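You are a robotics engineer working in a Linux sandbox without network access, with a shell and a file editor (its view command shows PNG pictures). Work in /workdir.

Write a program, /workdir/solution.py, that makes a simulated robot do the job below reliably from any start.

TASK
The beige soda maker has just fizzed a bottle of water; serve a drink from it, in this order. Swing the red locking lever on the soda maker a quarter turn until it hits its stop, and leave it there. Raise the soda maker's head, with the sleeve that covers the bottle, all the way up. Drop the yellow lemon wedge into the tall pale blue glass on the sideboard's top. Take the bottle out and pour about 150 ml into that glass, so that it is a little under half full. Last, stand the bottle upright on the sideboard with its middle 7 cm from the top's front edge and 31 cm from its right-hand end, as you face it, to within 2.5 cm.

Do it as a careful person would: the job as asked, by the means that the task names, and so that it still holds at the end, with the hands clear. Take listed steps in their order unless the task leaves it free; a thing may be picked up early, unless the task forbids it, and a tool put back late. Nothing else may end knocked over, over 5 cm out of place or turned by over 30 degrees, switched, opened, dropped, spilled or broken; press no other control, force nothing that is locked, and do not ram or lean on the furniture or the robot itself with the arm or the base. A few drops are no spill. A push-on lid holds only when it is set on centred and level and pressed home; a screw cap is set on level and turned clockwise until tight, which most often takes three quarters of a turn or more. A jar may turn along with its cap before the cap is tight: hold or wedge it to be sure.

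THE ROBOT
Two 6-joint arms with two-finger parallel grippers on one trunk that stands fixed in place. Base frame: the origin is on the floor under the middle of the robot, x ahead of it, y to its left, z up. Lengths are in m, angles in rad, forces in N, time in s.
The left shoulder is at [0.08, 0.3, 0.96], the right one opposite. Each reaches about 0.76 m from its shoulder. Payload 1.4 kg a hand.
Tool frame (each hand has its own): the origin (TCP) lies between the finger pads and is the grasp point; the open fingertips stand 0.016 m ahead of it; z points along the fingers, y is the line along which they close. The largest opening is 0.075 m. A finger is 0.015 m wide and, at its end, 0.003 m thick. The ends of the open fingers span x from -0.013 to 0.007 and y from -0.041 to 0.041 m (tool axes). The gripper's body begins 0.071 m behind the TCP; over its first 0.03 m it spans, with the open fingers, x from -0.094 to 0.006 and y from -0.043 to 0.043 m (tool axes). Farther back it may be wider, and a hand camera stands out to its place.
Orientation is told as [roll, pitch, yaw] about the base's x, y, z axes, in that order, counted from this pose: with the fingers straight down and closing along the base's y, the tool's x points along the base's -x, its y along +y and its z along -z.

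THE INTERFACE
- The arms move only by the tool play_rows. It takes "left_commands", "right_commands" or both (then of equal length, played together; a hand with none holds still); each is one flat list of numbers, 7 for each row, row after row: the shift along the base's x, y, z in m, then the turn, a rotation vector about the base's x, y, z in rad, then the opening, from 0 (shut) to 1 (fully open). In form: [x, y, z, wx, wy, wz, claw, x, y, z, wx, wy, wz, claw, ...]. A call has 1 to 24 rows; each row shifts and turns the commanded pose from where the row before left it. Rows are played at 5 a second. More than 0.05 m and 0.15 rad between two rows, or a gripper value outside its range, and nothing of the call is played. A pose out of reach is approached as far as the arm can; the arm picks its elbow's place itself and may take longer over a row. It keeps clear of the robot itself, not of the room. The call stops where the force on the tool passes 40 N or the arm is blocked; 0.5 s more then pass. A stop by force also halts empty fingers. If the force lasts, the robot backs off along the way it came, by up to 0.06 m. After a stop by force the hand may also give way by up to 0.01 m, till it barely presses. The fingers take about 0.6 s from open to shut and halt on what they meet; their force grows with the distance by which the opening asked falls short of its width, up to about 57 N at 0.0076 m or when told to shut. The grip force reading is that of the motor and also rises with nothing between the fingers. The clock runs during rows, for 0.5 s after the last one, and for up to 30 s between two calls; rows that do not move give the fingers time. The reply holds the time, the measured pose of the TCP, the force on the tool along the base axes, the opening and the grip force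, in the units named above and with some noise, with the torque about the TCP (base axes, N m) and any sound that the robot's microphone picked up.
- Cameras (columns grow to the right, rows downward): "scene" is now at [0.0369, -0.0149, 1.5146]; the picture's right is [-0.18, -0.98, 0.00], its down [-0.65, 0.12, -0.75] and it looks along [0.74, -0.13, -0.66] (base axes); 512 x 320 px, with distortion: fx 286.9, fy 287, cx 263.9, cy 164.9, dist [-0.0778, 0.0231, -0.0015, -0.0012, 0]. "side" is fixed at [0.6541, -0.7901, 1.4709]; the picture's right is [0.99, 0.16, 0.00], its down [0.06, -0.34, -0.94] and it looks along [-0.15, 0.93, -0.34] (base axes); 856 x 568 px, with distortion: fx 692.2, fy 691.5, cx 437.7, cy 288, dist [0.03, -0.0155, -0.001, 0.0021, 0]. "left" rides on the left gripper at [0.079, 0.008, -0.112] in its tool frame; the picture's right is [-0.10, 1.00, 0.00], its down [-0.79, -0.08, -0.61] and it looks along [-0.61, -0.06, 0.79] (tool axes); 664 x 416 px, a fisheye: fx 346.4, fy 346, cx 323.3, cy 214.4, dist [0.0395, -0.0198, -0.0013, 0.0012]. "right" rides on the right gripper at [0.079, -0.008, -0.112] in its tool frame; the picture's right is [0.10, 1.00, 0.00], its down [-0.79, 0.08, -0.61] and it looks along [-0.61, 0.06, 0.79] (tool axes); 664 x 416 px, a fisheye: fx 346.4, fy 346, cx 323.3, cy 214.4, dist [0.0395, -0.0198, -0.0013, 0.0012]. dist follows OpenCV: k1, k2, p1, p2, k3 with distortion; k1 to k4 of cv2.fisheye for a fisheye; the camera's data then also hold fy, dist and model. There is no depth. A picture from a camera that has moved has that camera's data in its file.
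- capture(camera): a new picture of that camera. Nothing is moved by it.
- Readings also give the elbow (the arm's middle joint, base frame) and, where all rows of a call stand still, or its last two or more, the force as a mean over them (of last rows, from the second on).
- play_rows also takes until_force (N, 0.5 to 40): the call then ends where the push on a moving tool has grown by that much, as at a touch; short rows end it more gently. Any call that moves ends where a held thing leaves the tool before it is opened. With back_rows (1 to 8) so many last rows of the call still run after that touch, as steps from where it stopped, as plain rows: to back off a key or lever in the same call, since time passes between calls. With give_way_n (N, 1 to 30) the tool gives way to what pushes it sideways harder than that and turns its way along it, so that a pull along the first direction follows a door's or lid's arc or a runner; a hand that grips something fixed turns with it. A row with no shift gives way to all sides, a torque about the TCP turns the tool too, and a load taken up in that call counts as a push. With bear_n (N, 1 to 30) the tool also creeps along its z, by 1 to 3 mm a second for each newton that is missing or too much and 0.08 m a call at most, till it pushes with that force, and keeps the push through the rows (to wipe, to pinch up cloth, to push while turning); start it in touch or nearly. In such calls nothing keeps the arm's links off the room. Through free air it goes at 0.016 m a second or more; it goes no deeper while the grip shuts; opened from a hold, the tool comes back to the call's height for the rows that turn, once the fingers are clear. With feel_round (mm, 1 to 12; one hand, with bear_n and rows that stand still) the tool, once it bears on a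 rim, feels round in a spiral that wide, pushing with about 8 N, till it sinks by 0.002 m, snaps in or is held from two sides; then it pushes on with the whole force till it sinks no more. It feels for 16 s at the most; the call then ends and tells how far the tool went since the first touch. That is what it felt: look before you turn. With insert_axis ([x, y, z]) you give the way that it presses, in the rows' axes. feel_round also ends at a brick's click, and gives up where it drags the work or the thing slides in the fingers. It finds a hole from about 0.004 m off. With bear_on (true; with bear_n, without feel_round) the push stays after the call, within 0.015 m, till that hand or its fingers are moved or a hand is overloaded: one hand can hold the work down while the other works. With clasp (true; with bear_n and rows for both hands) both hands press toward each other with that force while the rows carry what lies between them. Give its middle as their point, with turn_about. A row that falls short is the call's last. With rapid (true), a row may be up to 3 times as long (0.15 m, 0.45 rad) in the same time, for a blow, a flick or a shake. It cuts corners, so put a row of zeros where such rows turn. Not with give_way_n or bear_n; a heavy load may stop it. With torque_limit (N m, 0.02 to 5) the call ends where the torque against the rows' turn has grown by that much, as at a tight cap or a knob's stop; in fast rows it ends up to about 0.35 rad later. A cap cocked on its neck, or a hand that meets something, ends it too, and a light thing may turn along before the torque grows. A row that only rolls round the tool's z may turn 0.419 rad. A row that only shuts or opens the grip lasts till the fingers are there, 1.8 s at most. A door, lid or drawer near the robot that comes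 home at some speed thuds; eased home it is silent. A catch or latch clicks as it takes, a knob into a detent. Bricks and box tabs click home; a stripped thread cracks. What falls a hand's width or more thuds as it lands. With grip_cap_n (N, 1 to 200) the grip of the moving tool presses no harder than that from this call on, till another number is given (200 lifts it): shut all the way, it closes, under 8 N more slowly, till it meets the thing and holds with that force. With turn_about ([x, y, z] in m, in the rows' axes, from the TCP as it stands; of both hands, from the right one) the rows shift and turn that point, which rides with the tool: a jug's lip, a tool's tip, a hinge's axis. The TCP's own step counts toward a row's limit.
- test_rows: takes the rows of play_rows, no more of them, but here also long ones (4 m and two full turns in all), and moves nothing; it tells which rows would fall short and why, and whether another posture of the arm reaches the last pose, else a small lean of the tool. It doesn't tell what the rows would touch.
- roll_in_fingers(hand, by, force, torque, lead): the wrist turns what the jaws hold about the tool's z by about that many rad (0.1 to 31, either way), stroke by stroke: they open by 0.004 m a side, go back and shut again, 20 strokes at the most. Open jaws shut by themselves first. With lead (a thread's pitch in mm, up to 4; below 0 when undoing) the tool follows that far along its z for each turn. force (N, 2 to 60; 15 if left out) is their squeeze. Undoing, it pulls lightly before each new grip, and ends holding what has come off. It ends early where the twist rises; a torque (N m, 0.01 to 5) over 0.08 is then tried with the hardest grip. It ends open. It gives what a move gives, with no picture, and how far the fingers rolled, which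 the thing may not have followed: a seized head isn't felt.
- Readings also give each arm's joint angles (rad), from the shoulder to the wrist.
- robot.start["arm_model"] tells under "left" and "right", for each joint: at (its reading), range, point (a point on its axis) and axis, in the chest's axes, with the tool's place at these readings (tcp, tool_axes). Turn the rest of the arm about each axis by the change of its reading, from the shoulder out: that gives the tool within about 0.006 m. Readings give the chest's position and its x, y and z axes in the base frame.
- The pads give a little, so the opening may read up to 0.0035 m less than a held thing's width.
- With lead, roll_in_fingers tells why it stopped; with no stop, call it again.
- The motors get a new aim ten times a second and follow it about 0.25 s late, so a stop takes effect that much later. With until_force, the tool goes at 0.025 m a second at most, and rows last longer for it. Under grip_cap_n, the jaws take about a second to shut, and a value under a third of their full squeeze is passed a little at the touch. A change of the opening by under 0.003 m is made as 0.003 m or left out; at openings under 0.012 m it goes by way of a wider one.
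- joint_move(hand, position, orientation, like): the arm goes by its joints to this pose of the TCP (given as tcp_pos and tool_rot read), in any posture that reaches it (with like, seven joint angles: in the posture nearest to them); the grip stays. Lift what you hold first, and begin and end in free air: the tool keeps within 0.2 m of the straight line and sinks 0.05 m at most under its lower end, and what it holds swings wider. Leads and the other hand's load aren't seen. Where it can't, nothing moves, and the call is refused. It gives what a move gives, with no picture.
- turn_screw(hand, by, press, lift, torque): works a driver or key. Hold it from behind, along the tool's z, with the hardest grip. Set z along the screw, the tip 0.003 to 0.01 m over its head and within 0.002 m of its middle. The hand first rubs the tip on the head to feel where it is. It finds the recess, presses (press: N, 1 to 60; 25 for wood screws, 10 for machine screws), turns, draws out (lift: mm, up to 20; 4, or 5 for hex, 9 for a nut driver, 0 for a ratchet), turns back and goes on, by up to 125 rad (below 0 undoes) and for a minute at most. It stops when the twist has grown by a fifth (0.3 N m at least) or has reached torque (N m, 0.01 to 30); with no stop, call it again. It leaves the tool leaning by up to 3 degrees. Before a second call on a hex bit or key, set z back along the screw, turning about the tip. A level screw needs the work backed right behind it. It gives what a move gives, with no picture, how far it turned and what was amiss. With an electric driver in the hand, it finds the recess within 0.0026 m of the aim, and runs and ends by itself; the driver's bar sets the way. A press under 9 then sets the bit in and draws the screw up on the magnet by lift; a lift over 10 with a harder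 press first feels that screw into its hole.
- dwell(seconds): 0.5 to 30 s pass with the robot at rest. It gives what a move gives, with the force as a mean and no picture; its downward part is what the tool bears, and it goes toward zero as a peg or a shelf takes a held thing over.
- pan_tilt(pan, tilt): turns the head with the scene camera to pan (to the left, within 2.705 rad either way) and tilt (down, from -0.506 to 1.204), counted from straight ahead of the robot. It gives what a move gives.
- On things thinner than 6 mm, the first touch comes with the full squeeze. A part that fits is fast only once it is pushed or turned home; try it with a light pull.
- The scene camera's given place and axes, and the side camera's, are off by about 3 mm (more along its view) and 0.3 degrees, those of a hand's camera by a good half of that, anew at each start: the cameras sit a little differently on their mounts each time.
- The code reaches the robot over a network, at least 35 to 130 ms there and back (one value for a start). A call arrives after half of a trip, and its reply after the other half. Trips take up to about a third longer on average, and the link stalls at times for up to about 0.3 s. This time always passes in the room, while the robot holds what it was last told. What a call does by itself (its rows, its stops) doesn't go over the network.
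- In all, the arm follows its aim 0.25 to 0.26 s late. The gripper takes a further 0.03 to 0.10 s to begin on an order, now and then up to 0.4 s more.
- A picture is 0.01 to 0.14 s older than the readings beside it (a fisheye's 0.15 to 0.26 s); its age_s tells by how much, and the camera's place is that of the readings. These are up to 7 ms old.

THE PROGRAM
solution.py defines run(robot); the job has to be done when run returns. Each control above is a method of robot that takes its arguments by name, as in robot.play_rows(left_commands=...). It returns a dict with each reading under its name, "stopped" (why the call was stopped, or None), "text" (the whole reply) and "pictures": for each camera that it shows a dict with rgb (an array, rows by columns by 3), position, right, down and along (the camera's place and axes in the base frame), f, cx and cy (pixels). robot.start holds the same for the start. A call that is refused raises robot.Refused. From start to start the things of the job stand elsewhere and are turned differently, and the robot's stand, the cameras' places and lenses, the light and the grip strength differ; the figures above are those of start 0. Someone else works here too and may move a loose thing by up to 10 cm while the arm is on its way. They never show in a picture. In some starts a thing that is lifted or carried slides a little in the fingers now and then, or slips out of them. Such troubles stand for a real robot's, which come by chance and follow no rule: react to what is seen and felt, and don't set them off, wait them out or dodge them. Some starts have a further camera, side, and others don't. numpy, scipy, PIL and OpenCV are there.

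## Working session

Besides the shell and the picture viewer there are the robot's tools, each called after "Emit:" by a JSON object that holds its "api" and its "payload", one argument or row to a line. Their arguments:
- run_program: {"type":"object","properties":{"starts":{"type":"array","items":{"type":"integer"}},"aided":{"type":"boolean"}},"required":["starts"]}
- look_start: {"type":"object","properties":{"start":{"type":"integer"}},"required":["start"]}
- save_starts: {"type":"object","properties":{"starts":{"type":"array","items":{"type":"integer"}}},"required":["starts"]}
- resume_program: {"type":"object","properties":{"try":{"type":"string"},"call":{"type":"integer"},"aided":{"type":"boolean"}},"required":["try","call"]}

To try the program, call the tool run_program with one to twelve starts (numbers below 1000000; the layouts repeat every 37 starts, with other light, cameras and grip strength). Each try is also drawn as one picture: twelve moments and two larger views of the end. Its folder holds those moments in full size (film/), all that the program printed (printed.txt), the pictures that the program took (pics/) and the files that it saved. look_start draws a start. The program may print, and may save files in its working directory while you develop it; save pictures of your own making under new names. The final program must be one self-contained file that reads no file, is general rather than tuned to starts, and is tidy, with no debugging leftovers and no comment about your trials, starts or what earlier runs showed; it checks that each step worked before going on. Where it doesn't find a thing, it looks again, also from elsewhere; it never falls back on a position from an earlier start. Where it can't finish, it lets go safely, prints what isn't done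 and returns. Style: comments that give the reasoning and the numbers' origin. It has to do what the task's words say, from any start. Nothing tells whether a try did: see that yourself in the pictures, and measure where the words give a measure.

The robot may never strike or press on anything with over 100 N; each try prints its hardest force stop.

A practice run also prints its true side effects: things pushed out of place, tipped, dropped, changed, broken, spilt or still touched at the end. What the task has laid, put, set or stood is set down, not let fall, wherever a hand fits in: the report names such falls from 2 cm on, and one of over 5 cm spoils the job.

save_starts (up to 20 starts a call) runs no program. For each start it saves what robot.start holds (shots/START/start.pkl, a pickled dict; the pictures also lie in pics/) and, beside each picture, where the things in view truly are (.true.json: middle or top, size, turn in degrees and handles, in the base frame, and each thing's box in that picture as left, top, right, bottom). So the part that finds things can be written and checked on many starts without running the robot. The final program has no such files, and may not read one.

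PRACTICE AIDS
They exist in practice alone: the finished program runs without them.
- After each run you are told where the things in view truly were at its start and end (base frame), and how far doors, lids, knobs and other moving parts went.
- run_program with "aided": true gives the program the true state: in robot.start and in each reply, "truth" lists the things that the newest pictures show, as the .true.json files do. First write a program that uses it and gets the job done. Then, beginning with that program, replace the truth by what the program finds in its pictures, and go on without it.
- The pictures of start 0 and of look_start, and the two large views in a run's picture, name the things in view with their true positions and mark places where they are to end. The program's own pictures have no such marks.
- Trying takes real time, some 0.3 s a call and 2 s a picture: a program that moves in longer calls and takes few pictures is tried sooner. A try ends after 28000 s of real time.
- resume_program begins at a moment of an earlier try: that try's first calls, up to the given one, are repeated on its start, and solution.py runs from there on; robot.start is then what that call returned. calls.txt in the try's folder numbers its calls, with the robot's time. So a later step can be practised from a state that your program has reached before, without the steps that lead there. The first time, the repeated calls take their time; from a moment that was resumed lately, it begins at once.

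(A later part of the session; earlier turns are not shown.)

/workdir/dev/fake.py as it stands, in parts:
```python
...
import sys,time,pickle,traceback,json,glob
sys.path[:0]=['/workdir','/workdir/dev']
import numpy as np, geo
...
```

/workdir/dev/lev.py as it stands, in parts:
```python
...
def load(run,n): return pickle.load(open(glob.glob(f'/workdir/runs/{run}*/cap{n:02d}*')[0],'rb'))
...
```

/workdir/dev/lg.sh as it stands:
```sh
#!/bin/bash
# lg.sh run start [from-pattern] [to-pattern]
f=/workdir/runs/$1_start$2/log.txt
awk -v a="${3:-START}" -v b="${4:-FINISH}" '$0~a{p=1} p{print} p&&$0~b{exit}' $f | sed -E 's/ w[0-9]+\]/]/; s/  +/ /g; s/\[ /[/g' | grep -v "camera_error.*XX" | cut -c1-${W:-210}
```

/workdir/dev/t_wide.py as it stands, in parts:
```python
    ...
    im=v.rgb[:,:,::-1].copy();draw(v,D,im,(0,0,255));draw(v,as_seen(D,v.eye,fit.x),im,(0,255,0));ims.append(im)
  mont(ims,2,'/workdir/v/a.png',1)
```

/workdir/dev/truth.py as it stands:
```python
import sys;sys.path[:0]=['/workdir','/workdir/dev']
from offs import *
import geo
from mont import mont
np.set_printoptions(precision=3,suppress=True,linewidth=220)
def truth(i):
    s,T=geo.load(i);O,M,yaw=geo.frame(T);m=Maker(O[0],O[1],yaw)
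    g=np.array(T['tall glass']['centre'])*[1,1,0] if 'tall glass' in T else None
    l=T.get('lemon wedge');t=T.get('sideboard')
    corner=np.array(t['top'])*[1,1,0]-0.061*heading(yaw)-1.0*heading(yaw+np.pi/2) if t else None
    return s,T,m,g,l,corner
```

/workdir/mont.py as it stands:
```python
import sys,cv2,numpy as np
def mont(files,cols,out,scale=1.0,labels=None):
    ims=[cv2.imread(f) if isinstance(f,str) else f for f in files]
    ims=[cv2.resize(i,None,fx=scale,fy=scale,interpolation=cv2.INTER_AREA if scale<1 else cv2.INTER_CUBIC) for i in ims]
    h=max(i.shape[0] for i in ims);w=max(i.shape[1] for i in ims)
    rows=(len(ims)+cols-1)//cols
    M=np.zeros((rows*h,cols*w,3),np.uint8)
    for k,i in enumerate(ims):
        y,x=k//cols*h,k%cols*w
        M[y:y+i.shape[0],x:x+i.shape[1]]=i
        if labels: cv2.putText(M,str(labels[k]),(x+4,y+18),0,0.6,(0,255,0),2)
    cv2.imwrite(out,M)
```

Emit:
{"api": "run_program", "payload": {
  "starts": [23,0,14,1,13,5],
  "aided": true
}}

```text
start 23: the program ran to its end; ended at 181 s after 130 calls; force stops 0; side effects: spilled 6 ml or g; something was spilt; picture: runs/039_start23/film.png
truly, at the start (base frame, m): soda maker catch middle [0.706, -0.026, 1.176], turned to 0.0 degrees (shut 0.0, open 90.0); soda maker head middle [0.657, 0.027, 1.132], slid to 0.135 (shut 0.0, open 0.138); lemon wedge middle [0.568, 0.121, 0.867], turned -161.0 degrees; tall glass middle [0.622, -0.183, 0.925], turned 136.0 degrees; soda bottle middle [0.656, 0.027, 0.989], turned 180.0 degrees; sideboard top [0.511, 0.76, 0.86], turned -180.0 degrees; filter spigot middle [0.644, 0.287, 1.044], turned to 0.0 degrees (shut 0.0, open 60.0); linen cupboard drawer middle [0.624, 0.1, 0.733], slid to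 0.0 (shut 0.0, open 0.304); water filter middle [0.734, 0.287, 0.99], turned -90.0 degrees; dispenser knob middle [0.606, 0.62, 1.026], turned to 0.0 degrees (shut 0.0, open 360.0); filter reservoir middle [0.756, 0.287, 1.145], turned -90.0 degrees; cereal dispenser middle [0.676, 0.62, 1.035], turned -90.0 degrees
truly, at the end (base frame, m): soda maker catch middle [0.697, -0.03, 1.176], turned to 90.0 degrees (shut 0.0, open 90.0); soda maker head middle [0.653, 0.029, 1.267], slid to 0.0001 (shut 0.0, open 0.138); lemon wedge middle [0.627, -0.183, 0.876], turned -168.0 degrees; tall glass middle [0.622, -0.183, 0.925], turned 136.0 degrees; soda bottle middle [0.518, 0.066, 0.975], turned -170.0 degrees; sideboard top [0.511, 0.76, 0.86], turned -180.0 degrees; dispenser knob middle [0.606, 0.62, 1.026], turned to 0.0 degrees (shut 0.0, open 360.0); ice button middle [0.502, 0.91, 0.96], slid to -0.0 (shut 0.0, open 0.003); cereal dispenser middle [0.676, 0.62, 1.035], turned -90.0 degrees
truly, parts that move: soda maker catch turns from 0 (shut) to 90 (open) degrees: 0 at the start, 0 to 90 on the way, 90 at the end; soda maker head slides from 0 (shut) to 138 (open) mm: 135 at the start, 0 to 135 on the way, 0.1 at the end; filter spigot turns from 0 (shut) to 60 (open) degrees: 0 at the start, 0 to 0 on the way, 0 at the end; linen cupboard drawer slides from 0 (shut) to 304 (open) mm: 0 at the start, 0 to 0 on the way, 0 at the end; dispenser knob turns from 0 (shut) to 360 (open) degrees: 0 at the start, 0 to 0 on the way, 0 at the end; fizz button slides from 0 (shut) to 3 (open) mm: -0 at the start, -0 to -0 on the way, -0 at the end; ice button slides from 0 (shut) to 3 (open) mm: -0 at the start, -0 to -0 on the way, -0 at the end
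swing23<90> squee43<90> lift_75 serve112 pour_159 put_b180 | seen 165 ml, bottle 401 -> 234 w816

start 0: the program ran to its end; ended at 203 s after 142 calls; force stops 0; side effects: none; picture: runs/039_start0/film.png
truly, at the start (base frame, m): soda maker catch middle [0.706, 0.069, 1.176], turned to 0.0 degrees (shut 0.0, open 90.0); soda maker head middle [0.657, 0.122, 1.132], slid to 0.135 (shut 0.0, open 0.138); lemon wedge middle [0.495, 0.181, 0.867], turned 3.0 degrees; tall glass middle [0.708, -0.077, 0.925], turned 60.0 degrees; soda bottle middle [0.656, 0.122, 0.989], turned 180.0 degrees; sideboard top [0.511, 0.76, 0.86], turned -180.0 degrees; filter spigot middle [0.644, 0.382, 1.044], turned to 0.0 degrees (shut 0.0, open 60.0); linen cupboard drawer middle [0.624, 0.1, 0.733], slid to 0.0 (shut 0.0, open 0.304); water filter middle [0.734, 0.382, 0.99], turned -90.0 degrees; dispenser knob middle [0.606, 0.62, 1.026], turned to 0.0 degrees (shut 0.0, open 360.0); fizz button middle [0.661, 0.122, 1.159], slid to -0.0 (shut 0.0, open 0.003); soda maker middle [0.701, 0.122, 1.08], turned -90.0 degrees; cereal dispenser middle [0.676, 0.62, 1.035], turned -90.0 degrees; filter reservoir middle [0.756, 0.382, 1.145], turned -90.0 degrees
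truly, at the end (base frame, m): soda maker catch middle [0.698, 0.063, 1.176], turned to 90.0 degrees (shut 0.0, open 90.0); soda maker head middle [0.653, 0.121, 1.267], slid to 0.0001 (shut 0.0, open 0.138); lemon wedge middle [0.712, -0.074, 0.876], turned 18.0 degrees; tall glass middle [0.708, -0.077, 0.925], turned 60.0 degrees; soda bottle middle [0.514, 0.073, 0.975], turned 178.0 degrees; sideboard top [0.511, 0.76, 0.86], turned -180.0 degrees; dispenser knob middle [0.606, 0.62, 1.026], turned to 0.0 degrees (shut 0.0, open 360.0); ice button middle [0.502, 0.91, 0.96], slid to -0.0 (shut 0.0, open 0.003); filter spigot middle [0.644, 0.382, 1.044], turned to 0.0 degrees (shut 0.0, open 60.0); cereal dispenser middle [0.676, 0.62, 1.035], turned -90.0 degrees
truly, parts that move: soda maker catch turns from 0 (shut) to 90 (open) degrees: 0 at the start, 0 to 90 on the way, 90 at the end; soda maker head slides from 0 (shut) to 138 (open) mm: 135 at the start, 0 to 135 on the way, 0.1 at the end; filter spigot turns from 0 (shut) to 60 (open) degrees: 0 at the start, 0 to 0 on the way, 0 at the end; linen cupboard drawer slides from 0 (shut) to 304 (open) mm: 0 at the start, 0 to 0 on the way, 0 at the end; dispenser knob turns from 0 (shut) to 360 (open) degrees: 0 at the start, 0 to 0 on the way, 0 at the end; fizz button slides from 0 (shut) to 3 (open) mm: -0 at the start, -0 to -0 on the way, -0 at the end; ice button slides from 0 (shut) to 3 (open) mm: -0 at the start, -0 to -0 on the way, -0 at the end
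swing27<64> swing46<90> squee71<90> lift_105 serve139 pour_184 put_b203 | seen 163 ml, bottle 399 -> 234 w943

start 14: the program ran to its end; ended at 234 s after 179 calls; force stops 0; side effects: spilled 11 ml or g; something was spilt; picture: runs/039_start14/film.png
truly, at the start (base frame, m): soda maker catch middle [0.756, -0.118, 1.176], turned to 0.0 degrees (shut 0.0, open 90.0); soda maker head middle [0.707, -0.065, 1.132], slid to 0.135 (shut 0.0, open 0.138); lemon wedge middle [0.577, -0.02, 0.867], turned 3.0 degrees; tall glass middle [0.669, -0.195, 0.925], turned -34.0 degrees; soda bottle middle [0.706, -0.065, 0.989], turned 180.0 degrees; sideboard top [0.561, 0.71, 0.86], turned -180.0 degrees; filter spigot middle [0.694, 0.195, 1.044], turned to 0.0 degrees (shut 0.0, open 60.0); linen cupboard drawer middle [0.674, 0.05, 0.733], slid to 0.0 (shut 0.0, open 0.304); dispenser knob middle [0.656, 0.57, 1.026], turned to 0.0 degrees (shut 0.0, open 360.0); water filter middle [0.784, 0.195, 0.99], turned -90.0 degrees; cereal dispenser middle [0.726, 0.57, 1.035], turned -90.0 degrees
truly, at the end (base frame, m): soda maker catch middle [0.75, -0.122, 1.176], turned to 90.0 degrees (shut 0.0, open 90.0); soda maker head middle [0.705, -0.064, 1.267], slid to 0.0001 (shut 0.0, open 0.138); lemon wedge middle [0.674, -0.196, 0.876], turned 9.0 degrees; tall glass middle [0.669, -0.195, 0.925], turned -34.0 degrees; soda bottle middle [0.568, 0.019, 0.975], turned -132.0 degrees; sideboard top [0.561, 0.71, 0.86], turned -180.0 degrees; dispenser knob middle [0.656, 0.57, 1.026], turned to 0.0 degrees (shut 0.0, open 360.0); ice button middle [0.552, 0.86, 0.96], slid to -0.0 (shut 0.0, open 0.003); cereal dispenser middle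 [0.726, 0.57, 1.035], turned -90.0 degrees
truly, parts that move: soda maker catch turns from 0 (shut) to 90 (open) degrees: 0 at the start, 0 to 90 on the way, 90 at the end; soda maker head slides from 0 (shut) to 138 (open) mm: 135 at the start, 0 to 135 on the way, 0.1 at the end; filter spigot turns from 0 (shut) to 60 (open) degrees: 0 at the start, 0 to 0 on the way, 0 at the end; linen cupboard drawer slides from 0 (shut) to 304 (open) mm: 0 at the start, 0 to 0 on the way, 0 at the end; dispenser knob turns from 0 (shut) to 360 (open) degrees: 0 at the start, 0 to 0 on the way, 0 at the end; ice button slides from 0 (shut) to 3 (open) mm: -0 at the start, -0 to -0 on the way, -0 at the end; fizz button slides from 0 (shut) to 3 (open) mm: -0 at the start, -0 to -0 on the way, -0 at the end
swing24<90> squee45<90> lift_73 serve106 pour_drink!(the fingers missed the bottle's neck) pour_167 put_b187 put_bottle_in_place!(the left hand was stopped: stopped in row 6 (left hand): the held thing left the tool; the commanded pose is now the measured one) put_b234 | seen 157 ml, bottle 392 -> 222 w1066

start 1: the program ran to its end; ended at 183 s after 140 calls; force stops 0; side effects: spilled 12 ml or g; something was spilt; picture: runs/039_start1/film.png
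truly, at the start (base frame, m): soda maker catch middle [0.636, -0.047, 1.176], turned to 0.0 degrees (shut 0.0, open 90.0); soda maker head middle [0.639, 0.026, 1.132], slid to 0.135 (shut 0.0, open 0.138); lemon wedge middle [0.645, 0.27, 0.867], turned 21.0 degrees; tall glass middle [0.452, 0.057, 0.925], turned 174.0 degrees; soda bottle middle [0.638, 0.026, 0.989], turned 135.0 degrees; sideboard top [0.969, 0.671, 0.86], turned 135.0 degrees; lid middle [0.566, -0.212, 0.868], turned 135.0 degrees; linen cupboard drawer middle [0.583, 0.124, 0.733], slid to 0.0 (shut 0.0, open 0.304); soda maker middle [0.67, -0.006, 1.08], turned -135.0 degrees
truly, at the end (base frame, m): soda maker catch middle [0.628, -0.047, 1.176], turned to 89.6 degrees (shut 0.0, open 90.0); soda maker head middle [0.636, 0.026, 1.267], slid to 0.0001 (shut 0.0, open 0.138); lemon wedge middle [0.446, 0.052, 0.876], turned 133.0 degrees; tall glass middle [0.452, 0.057, 0.925], turned 174.0 degrees; soda bottle middle [0.488, 0.163, 0.975], turned 149.0 degrees; sideboard top [0.969, 0.671, 0.86], turned 135.0 degrees
truly, parts that move: soda maker catch turns from 0 (shut) to 90 (open) degrees: 0 at the start, 0 to 89.6 on the way, 89.6 at the end; soda maker head slides from 0 (shut) to 138 (open) mm: 135 at the start, 0 to 135 on the way, 0.1 at the end; linen cupboard drawer slides from 0 (shut) to 304 (open) mm: 0 at the start, 0 to 0 on the way, 0 at the end; fizz button slides from 0 (shut) to 3 (open) mm: -0 at the start, -0 to -0 on the way, -0 at the end; filter spigot turns from 0 (shut) to 60 (open) degrees: 0 at the start, 0 to 0 on the way, 0 at the end; dispenser knob turns from 0 (shut) to 360 (open) degrees: 0 at the start, 0 to 0 on the way, 0 at the end
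swing28<88> squee48<90> lift_80 serve116 pour_164 put_b182 | seen 160 ml, bottle 392 -> 222 w908

start 13: the program ran to its end; ended at 138 s after 69 calls; force stops 0; side effects: none; picture: runs/039_start13/film.png
truly, at the start (base frame, m): soda maker catch middle [0.756, 0.116, 1.176], turned to 0.0 degrees (shut 0.0, open 90.0); soda maker head middle [0.707, 0.169, 1.132], slid to 0.135 (shut 0.0, open 0.138); lemon wedge middle [0.532, 0.344, 0.867], turned -108.0 degrees; tall glass middle [0.536, -0.038, 0.925], turned -7.0 degrees; soda bottle middle [0.706, 0.169, 0.989], turned 180.0 degrees; sideboard top [0.561, 0.76, 0.86], turned -180.0 degrees; filter spigot middle [0.694, 0.429, 1.044], turned to 0.0 degrees (shut 0.0, open 60.0); linen cupboard drawer middle [0.674, 0.1, 0.733], slid to 0.0 (shut 0.0, open 0.304); fizz button middle [0.711, 0.169, 1.159], slid to -0.0 (shut 0.0, open 0.003); dispenser knob middle [0.656, 0.62, 1.026], turned to 0.0 degrees (shut 0.0, open 360.0); water filter middle [0.784, 0.429, 0.99], turned -90.0 degrees
truly, at the end (base frame, m): soda maker catch middle [0.752, 0.111, 1.176], turned to 82.6 degrees (shut 0.0, open 90.0); soda maker head middle [0.707, 0.169, 1.153], slid to 0.1141 (shut 0.0, open 0.138); lemon wedge middle [0.532, 0.344, 0.867], turned -108.0 degrees; tall glass middle [0.536, -0.038, 0.925], turned -7.0 degrees; soda bottle middle [0.706, 0.169, 0.989], turned -180.0 degrees; sideboard top [0.561, 0.76, 0.86], turned -180.0 degrees; dispenser knob middle [0.656, 0.62, 1.026], turned to 0.0 degrees (shut 0.0, open 360.0)
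truly, parts that move: soda maker catch turns from 0 (shut) to 90 (open) degrees: 0 at the start, 0 to 90 on the way, 82.6 at the end; soda maker head slides from 0 (shut) to 138 (open) mm: 135 at the start, 114 to 135 on the way, 114.1 at the end; filter spigot turns from 0 (shut) to 60 (open) degrees: 0 at the start, 0 to 0 on the way, 0 at the end; linen cupboard drawer slides from 0 (shut) to 304 (open) mm: 0 at the start, 0 to 0 on the way, 0 at the end; fizz button slides from 0 (shut) to 3 (open) mm: -0 at the start, -0 to -0 on the way, -0 at the end; dispenser knob turns from 0 (shut) to 360 (open) degrees: 0 at the start, 0 to 0 on the way, 0 at the end; ice button slides from 0 (shut) to 3 (open) mm: -0 at the start, -0 to -0 on the way, -0 at the end
Not done: swing the lever to its stop; raise the maker's head; drop the lemon wedge into the glass; pour the drink; stand the bottle in its place. Reason: no hand gets at the lever.
swing_lever!(the left arm is shorter than it reads) swing40<70> swing_lever!(the lever didn't go far enough) swing88<90> squee113<83> swing_lever!(no hand gets at the lever) swing_lever!(no hand gets at the lever) swing_lever!(no hand gets at the lever) swing_lever!(no hand gets at the lever) w421

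start 5: the program ran to its end; ended at 200 s after 166 calls; force stops 0; side effects: spilled 6 ml or g; soda bottle was dropped, not set down; something was spilt; picture: runs/039_start5/film.png
truly, at the start (base frame, m): soda maker catch middle [0.706, 0.006, 1.176], turned to 0.0 degrees (shut 0.0, open 90.0); soda maker head middle [0.657, 0.059, 1.132], slid to 0.135 (shut 0.0, open 0.138); lemon wedge middle [0.529, 0.091, 0.867], turned 88.0 degrees; tall glass middle [0.546, -0.105, 0.925], turned 180.0 degrees; soda bottle middle [0.656, 0.059, 0.989], turned 180.0 degrees; filter spigot middle [0.644, 0.319, 1.044], turned to 0.0 degrees (shut 0.0, open 60.0); linen cupboard drawer middle [0.624, 0.15, 0.733], slid to 0.0 (shut 0.0, open 0.304); water filter middle [0.734, 0.319, 0.99], turned -90.0 degrees; filter reservoir middle [0.756, 0.319, 1.145], turned -90.0 degrees; fizz button middle [0.661, 0.059, 1.159], slid to -0.0 (shut 0.0, open 0.003)
truly, at the end (base frame, m): soda maker catch middle [0.699, 0.001, 1.176], turned to 90.0 degrees (shut 0.0, open 90.0); soda maker head middle [0.654, 0.06, 1.267], slid to 0.0001 (shut 0.0, open 0.138); lemon wedge middle [0.547, -0.102, 0.876], turned -37.0 degrees; tall glass middle [0.546, -0.105, 0.925], turned 180.0 degrees; soda bottle middle [0.42, 0.105, 0.115], turned -164.0 degrees; filter spigot middle [0.644, 0.319, 1.044], turned to 0.0 degrees (shut 0.0, open 60.0); cereal dispenser middle [0.676, 0.67, 1.035], turned -90.0 degrees
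truly, parts that move: soda maker catch turns from 0 (shut) to 90 (open) degrees: 0 at the start, 0 to 90 on the way, 90 at the end; soda maker head slides from 0 (shut) to 138 (open) mm: 135 at the start, 0 to 135 on the way, 0.1 at the end; filter spigot turns from 0 (shut) to 60 (open) degrees: 0 at the start, 0 to 0 on the way, 0 at the end; linen cupboard drawer slides from 0 (shut) to 304 (open) mm: 0 at the start, 0 to 0 on the way, 0 at the end; fizz button slides from 0 (shut) to 3 (open) mm: -0 at the start, -0 to -0 on the way, -0 at the end; dispenser knob turns from 0 (shut) to 360 (open) degrees: 0 at the start, 0 to 0 on the way, 0 at the end
Not done: stand the bottle in its place. Reason: no hand gets at the bottle.
swing23<90> squee42<90> lift_74 serve110 pour_157 put_bottle_in_place!(the bottle isn't to be seen) put_bottle_in_place!(no hand gets at the bottle) put_bottle_in_place!(no hand gets at the bottle) put_bottle_in_place!(no hand gets at the bottle) | seen 153 ml, bottle 409 -> None w1047
```

```bash
cd /workdir && bash dev/lg.sh 039 5 "BEGIN pour_drink" | grep -v "learn . cap.*moved \[.\?[01] .\?[01] .\?[01]\]" | cut -c1-190; cat runs/039_start5/printed.txt | head
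```

```text
[64 110s] BEGIN pour_drink
[64 110s] plan_take r c0.25 room 14 spare 60 p [657 59 1094] az 31 pitch 8 wyaw 0 roll 0 gap 0.075 
[66 114s] camera_error score 0.65 n 478 shift [3 -3 1] turn [-0.4 -0.4 -0.1]
[66 114s] learn r cap 24 moved [2 -3 1] total [10 2 -2] [0.9 1.3 -0. ] at [531 -19 1071]
[67 118s] trim miss [1 1 1] [0.2 -0.1 0.1] lead [-1 0 0]
[68 118s] camera_error score 0.58 n 502 shift [-1 -1 -2] turn [-0.1 -0.4 0.5]
[68 118s] learn r cap 25 moved [-2 -1 -2] total [8 1 -3] [0.9 0.9 0.5] at [629 43 1087]
[72 123s] trim miss [0 1 1] [-0.3 -0.2 0. ] lead [1 -2 2]
[73 124s] set_gap 0.000 -> 0.0360 F 55.0 miss [-2 2 -2]
[74 128s] plan_pour r c0.06 room 42 spare 43 p [596 -218 1140] az 21 pitch 8 wyaw 18 roll 3 gap 0.035 hand=1
[84 137s] tilt_to 30.0 miss [-2 2 3] [0.4 -1. 0.4] bottle 29
[85 138s] tilt_to 55.0 miss [-2 2 3] [0.8 -1.4 0.4] bottle 54
[86 139s] tilt_to 72.1 miss [-1 2 6] [1. -1.7 0.4] bottle 71
[87 139s] camera_error score 0.78 n 333 shift [2 1 0] turn [0.1 1.6 -0.4]
[87 139s] learn r cap 26 moved [3 0 -1] total [12 0 -6] [1.2 2.5 -0.1] at [567 -133 1049]
[88 140s] tilt_to 79.1 miss [-2 2 6] [1.2 -1.6 0.4] bottle 79
[89 141s] trim miss [-1 -2 2] [0.4 -0.3 -0.3] lead [0 0 7]
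[90 142s] tilt_to 84.1 miss [-1 -1 -1] [0.1 0.1 -0.3] bottle 84
[91 142s] learn r cap 27 moved [0 0 2] total [12 0 -4] [1.1 2.4 -0.1] at [562 -126 1037]
[91 142s] watch_glass None cap 27
[92 143s] tilt_to 85.6 miss [-1 -2 -2] [0.3 0.2 -0.2] bottle 86
[93 143s] watch_glass None cap 28
[94 144s] tilt_to 87.1 miss [-1 -1 -2] [0.1 0.3 -0.2] bottle 87
[95 144s] watch_glass None cap 29
[96 145s] tilt_to 87.8 miss [-1 -2 -3] [0.5 0.5 -0.2] bottle 88
[97 145s] watch_glass None cap 30
[98 146s] tilt_to 88.5 miss [-1 -2 -3] [0.6 0.7 -0.2] bottle 89
[99 146s] watch_glass 99 cap 31
[100 147s] tilt_to 89.1 miss [-1 -2 -3] [0.7 0.8 -0.2] bottle 90
[101 147s] watch_glass 73 cap 32
[102 148s] tilt_to 89.7 miss [-1 -2 -5] [0.8 1.1 -0.2] bottle 90
[103 148s] watch_glass 97 cap 33
[104 149s] tilt_to 90.3 miss [-1 -1 -5] [1. 1.4 -0.2] bottle 91
[105 149s] watch_glass 119 cap 34
[106 150s] tilt_to 90.3 miss [0 -1 -9] [0.7 2.2 -0. ] bottle 91
[107 150s] watch_glass 142 cap 35
[108 151s] tilt_to 82.3 miss [-2 -2 -14] [0.5 3.1 0. ] bottle 84
[110 152s] watch_glass 153 cap 36
[112 155s] tilt_to 55.0 miss [0 -1 -3] [-0.7 0.9 -0.1] bottle 54
[113 156s] tilt_to 30.0 miss [0 0 -2] [-1. 0.3 0.1] bottle 29
[115 157s] tilt_to 0.0 miss [0 -1 -1] [-1.1 -0.1 0.1] bottle 2
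[115 157s] END pour_drink | lever 90 pivot [703 1] lift 135 wedge [547 -102 876] glass [546 -105 925] bottle [593 -210 1034]
[115 157s] BEGIN put_bottle_in_place
[115 157s] plan_stand r c0.01 room 141 spare 58 p [409 120 1080] az 50 pitch 8 wyaw 0 roll 0 gap 0.075 
[125 166s] camera_error score 0.82 n 347 shift [-3 -2 -2] turn [0. 0.3 -0. ]
[125 166s] learn r cap 37 moved [-3 -2 -2] total [6 4 -4] [-0.1 2.5 0.2] at [406 118 1127]
[126 168s] trim miss [1 -2 -2] [0. 0.7 -0.1] lead [0 0 7]
[127 168s] camera_error score 0.83 n 356 shift [-1 0 3] turn [0.1 0.3 -0. ]
[127 168s] learn r cap 38 moved [0 -1 3] total [6 4 -1] [-0. 2.8 0.2] at [407 121 1105]
[129 172s] !! ['heard: thud']
[129 172s] set_gap 0.075 -> 0.0748 F 0.0 miss [2 -2 20]
[132 178s] find_again None | lever 90 pivot [703 1] lift 135 wedge [547 -102 876] glass [546 -105 925] bottle [420 105 115]
[132 178s] find_again None | lever 90 pivot [703 1] lift 135 wedge [547 -102 876] glass [546 -105 925] bottle [420 105 115]
[133 178s] find_again None | lever 90 pivot [703 1] lift 135 wedge [547 -102 876] glass [546 -105 925] bottle [420 105 115]
[133 178s] find_again None | lever 90 pivot [703 1] lift 135 wedge [547 -102 876] glass [546 -105 925] bottle [420 105 115]
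[135 180s] find_again None | lever 90 pivot [703 1] lift 135 wedge [547 -102 876] glass [546 -105 925] bottle [420 105 115]
[135 180s] find_again None | lever 90 pivot [703 1] lift 135 wedge [547 -102 876] glass [546 -105 925] bottle [420 105 115]
[137 182s] find_again None | lever 90 pivot [703 1] lift 135 wedge [547 -102 876] glass [546 -105 925] bottle [420 105 115]
[137 182s] find_again None | lever 90 pivot [703 1] lift 135 wedge [547 -102 876] glass [546 -105 925] bottle [420 105 115]
[139 184s] find_again None | lever 90 pivot [703 1] lift 135 wedge [547 -102 876] glass [546 -105 925] bottle [420 105 115]
[139 184s] find_again None | lever 90 pivot [703 1] lift 135 wedge [547 -102 876] glass [546 -105 925] bottle [420 105 115]
[141 186s] find_again None | lever 90 pivot [703 1] lift 135 wedge [547 -102 876] glass [546 -105 925] bottle [420 105 115]
[141 186s] find_again None | lever 90 pivot [703 1] lift 135 wedge [547 -102 876] glass [546 -105 925] bottle [420 105 115]
[143 188s] find_again None | lever 90 pivot [703 1] lift 135 wedge [547 -102 876] glass [546 -105 925] bottle [420 105 115]
[143 188s] find_again None | lever 90 pivot [703 1] lift 135 wedge [547 -102 876] glass [546 -105 925] bottle [420 105 115]
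[145 190s] find_again None | lever 90 pivot [703 1] lift 135 wedge [547 -102 876] glass [546 -105 925] bottle [420 105 115]
[145 190s] find_again None | lever 90 pivot [703 1] lift 135 wedge [547 -102 876] glass [546 -105 925] bottle [420 105 115]
[145 190s] TROUBLE put_bottle_in_place the bottle isn't to be seen | lever 90 pivot [703 1] lift 135 wedge [547 -102 876] glass [546 -105 925] bottle [420 105 115]
[146 190s] locate_maker [710 3 1185] -0.0 | lever 90 pivot [703 1] lift 135 wedge [547 -102 876] glass [546 -105 925] bottle [420 105 115]
[147 190s] find_glass [556 -105 0] true [546 -105 925]
[147 190s] locate_glass floor change 0.34
[148 190s] find_again None | lever 90 pivot [703 1] lift 135 wedge [547 -102 876] glass [546 -105 925] bottle [420 105 115]
[148 190s] find_again None | lever 90 pivot [703 1] lift 135 wedge [547 -102 876] glass [546 -105 925] bottle [420 105 115]
[149 190s] find_again None | lever 90 pivot [703 1] lift 135 wedge [547 -102 876] glass [546 -105 925] bottle [420 105 115]
[149 190s] find_again None | lever 90 pivot [703 1] lift 135 wedge [547 -102 876] glass [546 -105 925] bottle [420 105 115]
[151 193s] find_again None | lever 90 pivot [703 1] lift 135 wedge [547 -102 876] glass [546 -105 925] bottle [420 105 115]
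[151 193s] find_again None | lever 90 pivot [703 1] lift 135 wedge [547 -102 876] glass [546 -105 925] bottle [420 105 115]
[153 194s] find_again None | lever 90 pivot [703 1] lift 135 wedge [547 -102 876] glass [546 -105 925] bottle [420 105 115]
[153 194s] find_again None | lever 90 pivot [703 1] lift 135 wedge [547 -102 876] glass [546 -105 925] bottle [420 105 115]
[155 196s] find_again None | lever 90 pivot [703 1] lift 135 wedge [547 -102 876] glass [546 -105 925] bottle [420 105 115]
[155 196s] find_again [618 279 860] | lever 90 pivot [703 1] lift 135 wedge [547 -102 876] glass [546 -105 925] bottle [420 105 115]
[156 198s] BEGIN put_bottle_in_place
[156 198s] plan_take NONE
[156 198s] TROUBLE put_bottle_in_place no hand gets at the bottle | lever 90 pivot [703 1] lift 135 wedge [547 -102 876] glass [546 -105 925] bottle [420 105 115]
[157 198s] locate_maker [709 3 1185] -0.1 | lever 90 pivot [703 1] lift 135 wedge [547 -102 876] glass [546 -105 925] bottle [420 105 115]
[158 198s] find_glass [556 -105 0] true [546 -105 925]
[158 198s] locate_glass floor change 0.02
[159 198s] find_again None | lever 90 pivot [703 1] lift 135 wedge [547 -102 876] glass [546 -105 925] bottle [420 105 115]
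[159 198s] find_again [708 316 860] | lever 90 pivot [703 1] lift 135 wedge [547 -102 876] glass [546 -105 925] bottle [420 105 115]
[159 198s] BEGIN put_bottle_in_place
[159 198s] plan_take NONE
[159 198s] TROUBLE put_bottle_in_place no hand gets at the bottle | lever 90 pivot [703 1] lift 135 wedge [547 -102 876] glass [546 -105 925] bottle [420 105 115]
[160 198s] locate_maker [710 3 1185] -0.1 | lever 90 pivot [703 1] lift 135 wedge [547 -102 876] glass [546 -105 925] bottle [420 105 115]
[161 198s] find_glass [556 -105 0] true [546 -105 925]
[161 198s] locate_glass floor change 0.03
[162 198s] find_again [716 320 860] | lever 90 pivot [703 1] lift 135 wedge [547 -102 876] glass [546 -105 925] bottle [420 105 115]
[162 198s] BEGIN put_bottle_in_place
[162 198s] plan_take NONE
[162 198s] TROUBLE put_bottle_in_place no hand gets at the bottle | lever 90 pivot [703 1] lift 135 wedge [547 -102 876] glass [546 -105 925] bottle [420 105 115]
[163 198s] locate_maker [710 3 1185] -0.1 | lever 90 pivot [703 1] lift 135 wedge [547 -102 876] glass [546 -105 925] bottle [420 105 115]
[164 198s] find_glass [556 -105 0] true [546 -105 925]
[164 198s] locate_glass floor change 0.03
[165 198s] find_again [730 327 860] | lever 90 pivot [703 1] lift 135 wedge [547 -102 876] glass [546 -105 925] bottle [420 105 115]
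[166 198s] bottle_holds None
[166 198s] FINISH lever 90 pivot [703 1] lift 135 wedge [547 -102 876] glass [546 -105 925] bottle [420 105 115]
Not done: stand the bottle in its place. Reason: no hand gets at the bottle.
swing23<90> squee42<90> lift_74 serve110 pour_157 put_bottle_in_place!(the bottle isn't to be seen) put_bottle_in_place!(no hand gets at the bottle) put_bottle_in_place!(no hand gets at the bottle) put_bottle_in_place!(no hand gets at the bottle) | seen 153 ml, bottle 409 -> None w1047
```

View /workdir/runs/039_start5/film.png

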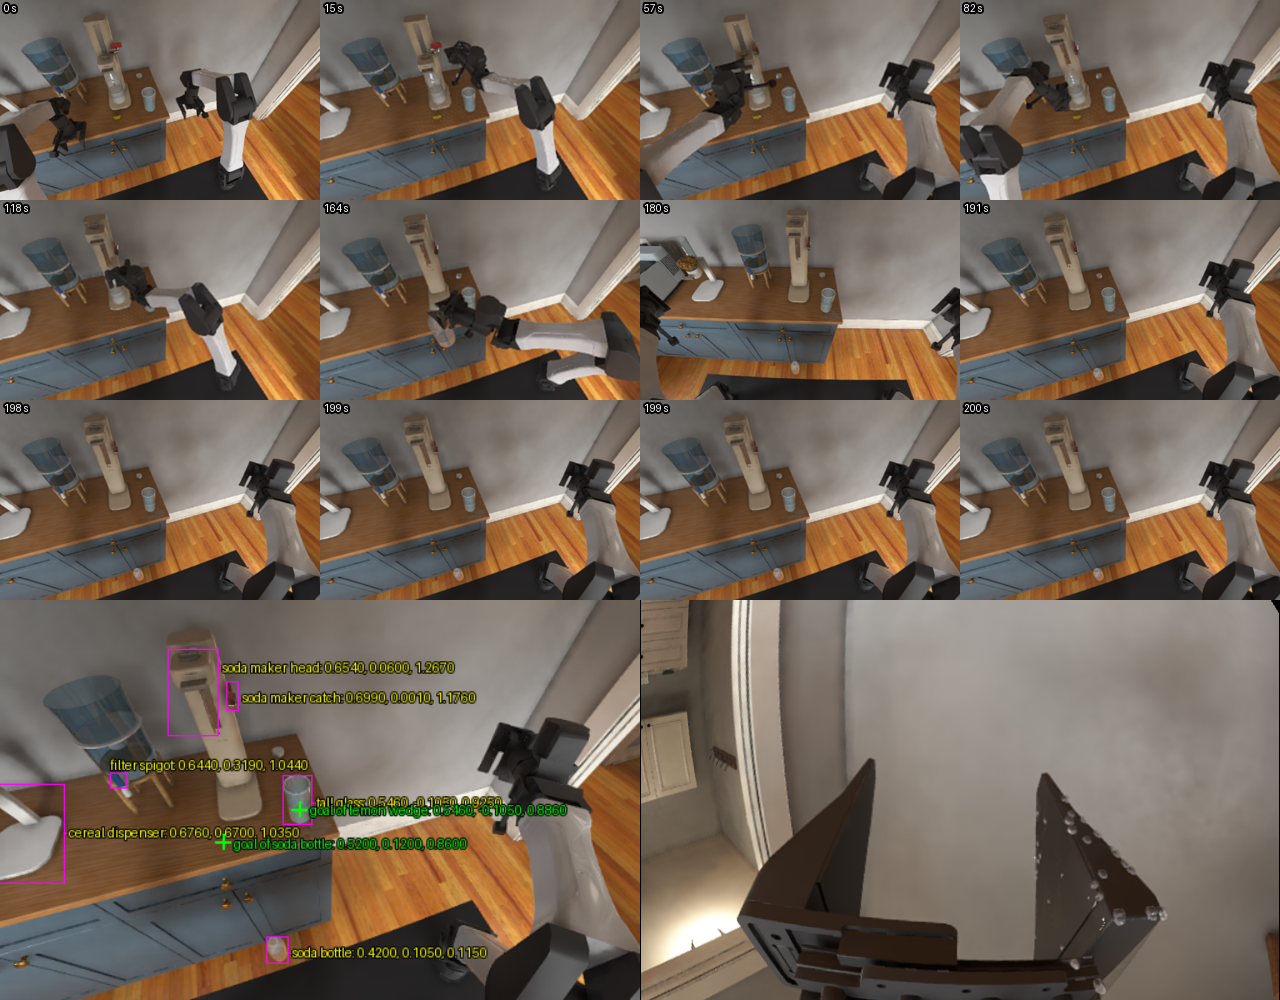

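```bash
cd /workdir && cat > dev/crop.py <<'EOF'
import sys,glob,pickle
sys.path[:0]=['/workdir','/workdir/dev']
from mont import *
import cv2,numpy as np
# crop.py "run:n,n,n" ... -- x0 y0 x1 y1 cols scale   (in the flipped picture)
k=sys.argv.index('--');x0,y0,x1,y1,cols=map(int,sys.argv[k+1:k+6]);sc=float(sys.argv[k+6]);ims=[];L=[]
for a in sys.argv[1:k]:
    d,ns=a.split(':')
    for n in eval(ns+','):
        f=glob.glob(f'/workdir/runs/{d}/cap{n:02d}_*.pkl')[0];c=pickle.load(open(f,'rb'));im=c['cam']['rgb'][:,:,::-1]
        if c['name'] in('left','right'): im=im[::-1,::-1]
        ims.append(cv2.resize(np.ascontiguousarray(im[y0:y1,x0:x1]),None,fx=sc,fy=sc,interpolation=cv2.INTER_CUBIC));L.append(f'{d[9:]}:{n}')
mont(ims,cols,'/workdir/v/a.png',1,L)
EOF
grep -h "watch_glass" runs/039_start{1,0,14}/log.txt | cut -c1-60 | tr '\n' ';' | sed 's/ w[0-9]*\]//g; s/ *watch_glass//g'; python3 dev/crop.py 039_start5:29,30,31,33,35,36 -- 60 100 420 416 3 1.4; cat dev/t_survey.py
```

```text
[97 147s None cap 27;[99 148s None cap 28;[101 149s None cap 29;[103 150s None cap 30;[105 151s None cap 31;[107 152s 83 cap 32;[109 153s 106 cap 33;[111 154s 129 cap 34;[113 155s 141 cap 35;[115 156s 148 cap 36;[118 159s 160 cap 37;[101 169s None cap 30;[103 170s None cap 31;[105 170s None cap 32;[107 172s None cap 33;[109 173s None cap 34;[111 174s None cap 35;[113 175s 101 cap 36;[115 176s 125 cap 37;[117 177s 151 cap 38;[120 179s 163 cap 39;[104 153s None cap 31;[106 154s None cap 32;[108 155s None cap 33;[110 156s None cap 34;[112 156s None cap 35;[114 158s None cap 36;[116 158s None cap 37;[118 159s 114 cap 38;[120 160s 138 cap 39;[123 163s 157 cap 40;from truth import *
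import time
class Fake2:
    def __init__(s,st): s.start=st
    def capture(s,camera): return {'pictures':{camera:s.start['pictures'][camera]}}
for i in (range(40) if len(sys.argv)<2 else eval(sys.argv[1])):
    s,T,m,g,l,c=truth(i)
    w=Workplace(Fake2(s),) ;t0=time.process_time()
    r=find_maker(w.picture())
    if not r: print(i,'no maker');continue
    w.maker,w.head_error=r;w.bottle=w.maker.place(BASE_TOP*UP);t1=time.process_time()
    v=w.picture()
    w.top=find_top(v,w.maker);t2=time.process_time()
    fill=bottle_holds(v,w.bottle)
    steps = np.arange(0.03, 1.0, 0.008)
    spots = w.top.place([[a, b, 0] for a in steps[steps < TOP_DEPTH] for b in steps])
    a, b, _ = w.maker.local(spots).T
    spots = spots[w.is_free(spots) & ((b < 0) | (a < -0.09))]
    w.glass=find_glass(v,spots);t3=time.process_time()
    le=lemon_on_top(w,v) if w.glass is not None else None
    mm=lambda a:np.round(a[:2]*1000).astype(int)
    print(i,'maker',mm(w.maker.origin-m.origin),round(np.degrees(w.maker.yaw-m.yaw),1),'top',c is not None and mm(w.top.local(c)*-1),round(np.degrees(w.top.yaw-m.yaw),1),'goal',mm(w.top.place(GOAL)-T['goal of soda bottle']['centre']) if 'goal of soda bottle' in T else None,'fill',fill and round(fill),'glass',None if w.glass is None or g is None else mm(w.glass-g),'lemon',le and l and (mm(le.origin-l['centre']),round((np.degrees(le.yaw)-l['yaw']+90)%180-90)),'t %.1f %.1f %.1f'%(t1-t0,t2-t1,t3-t2),flush=True)
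```

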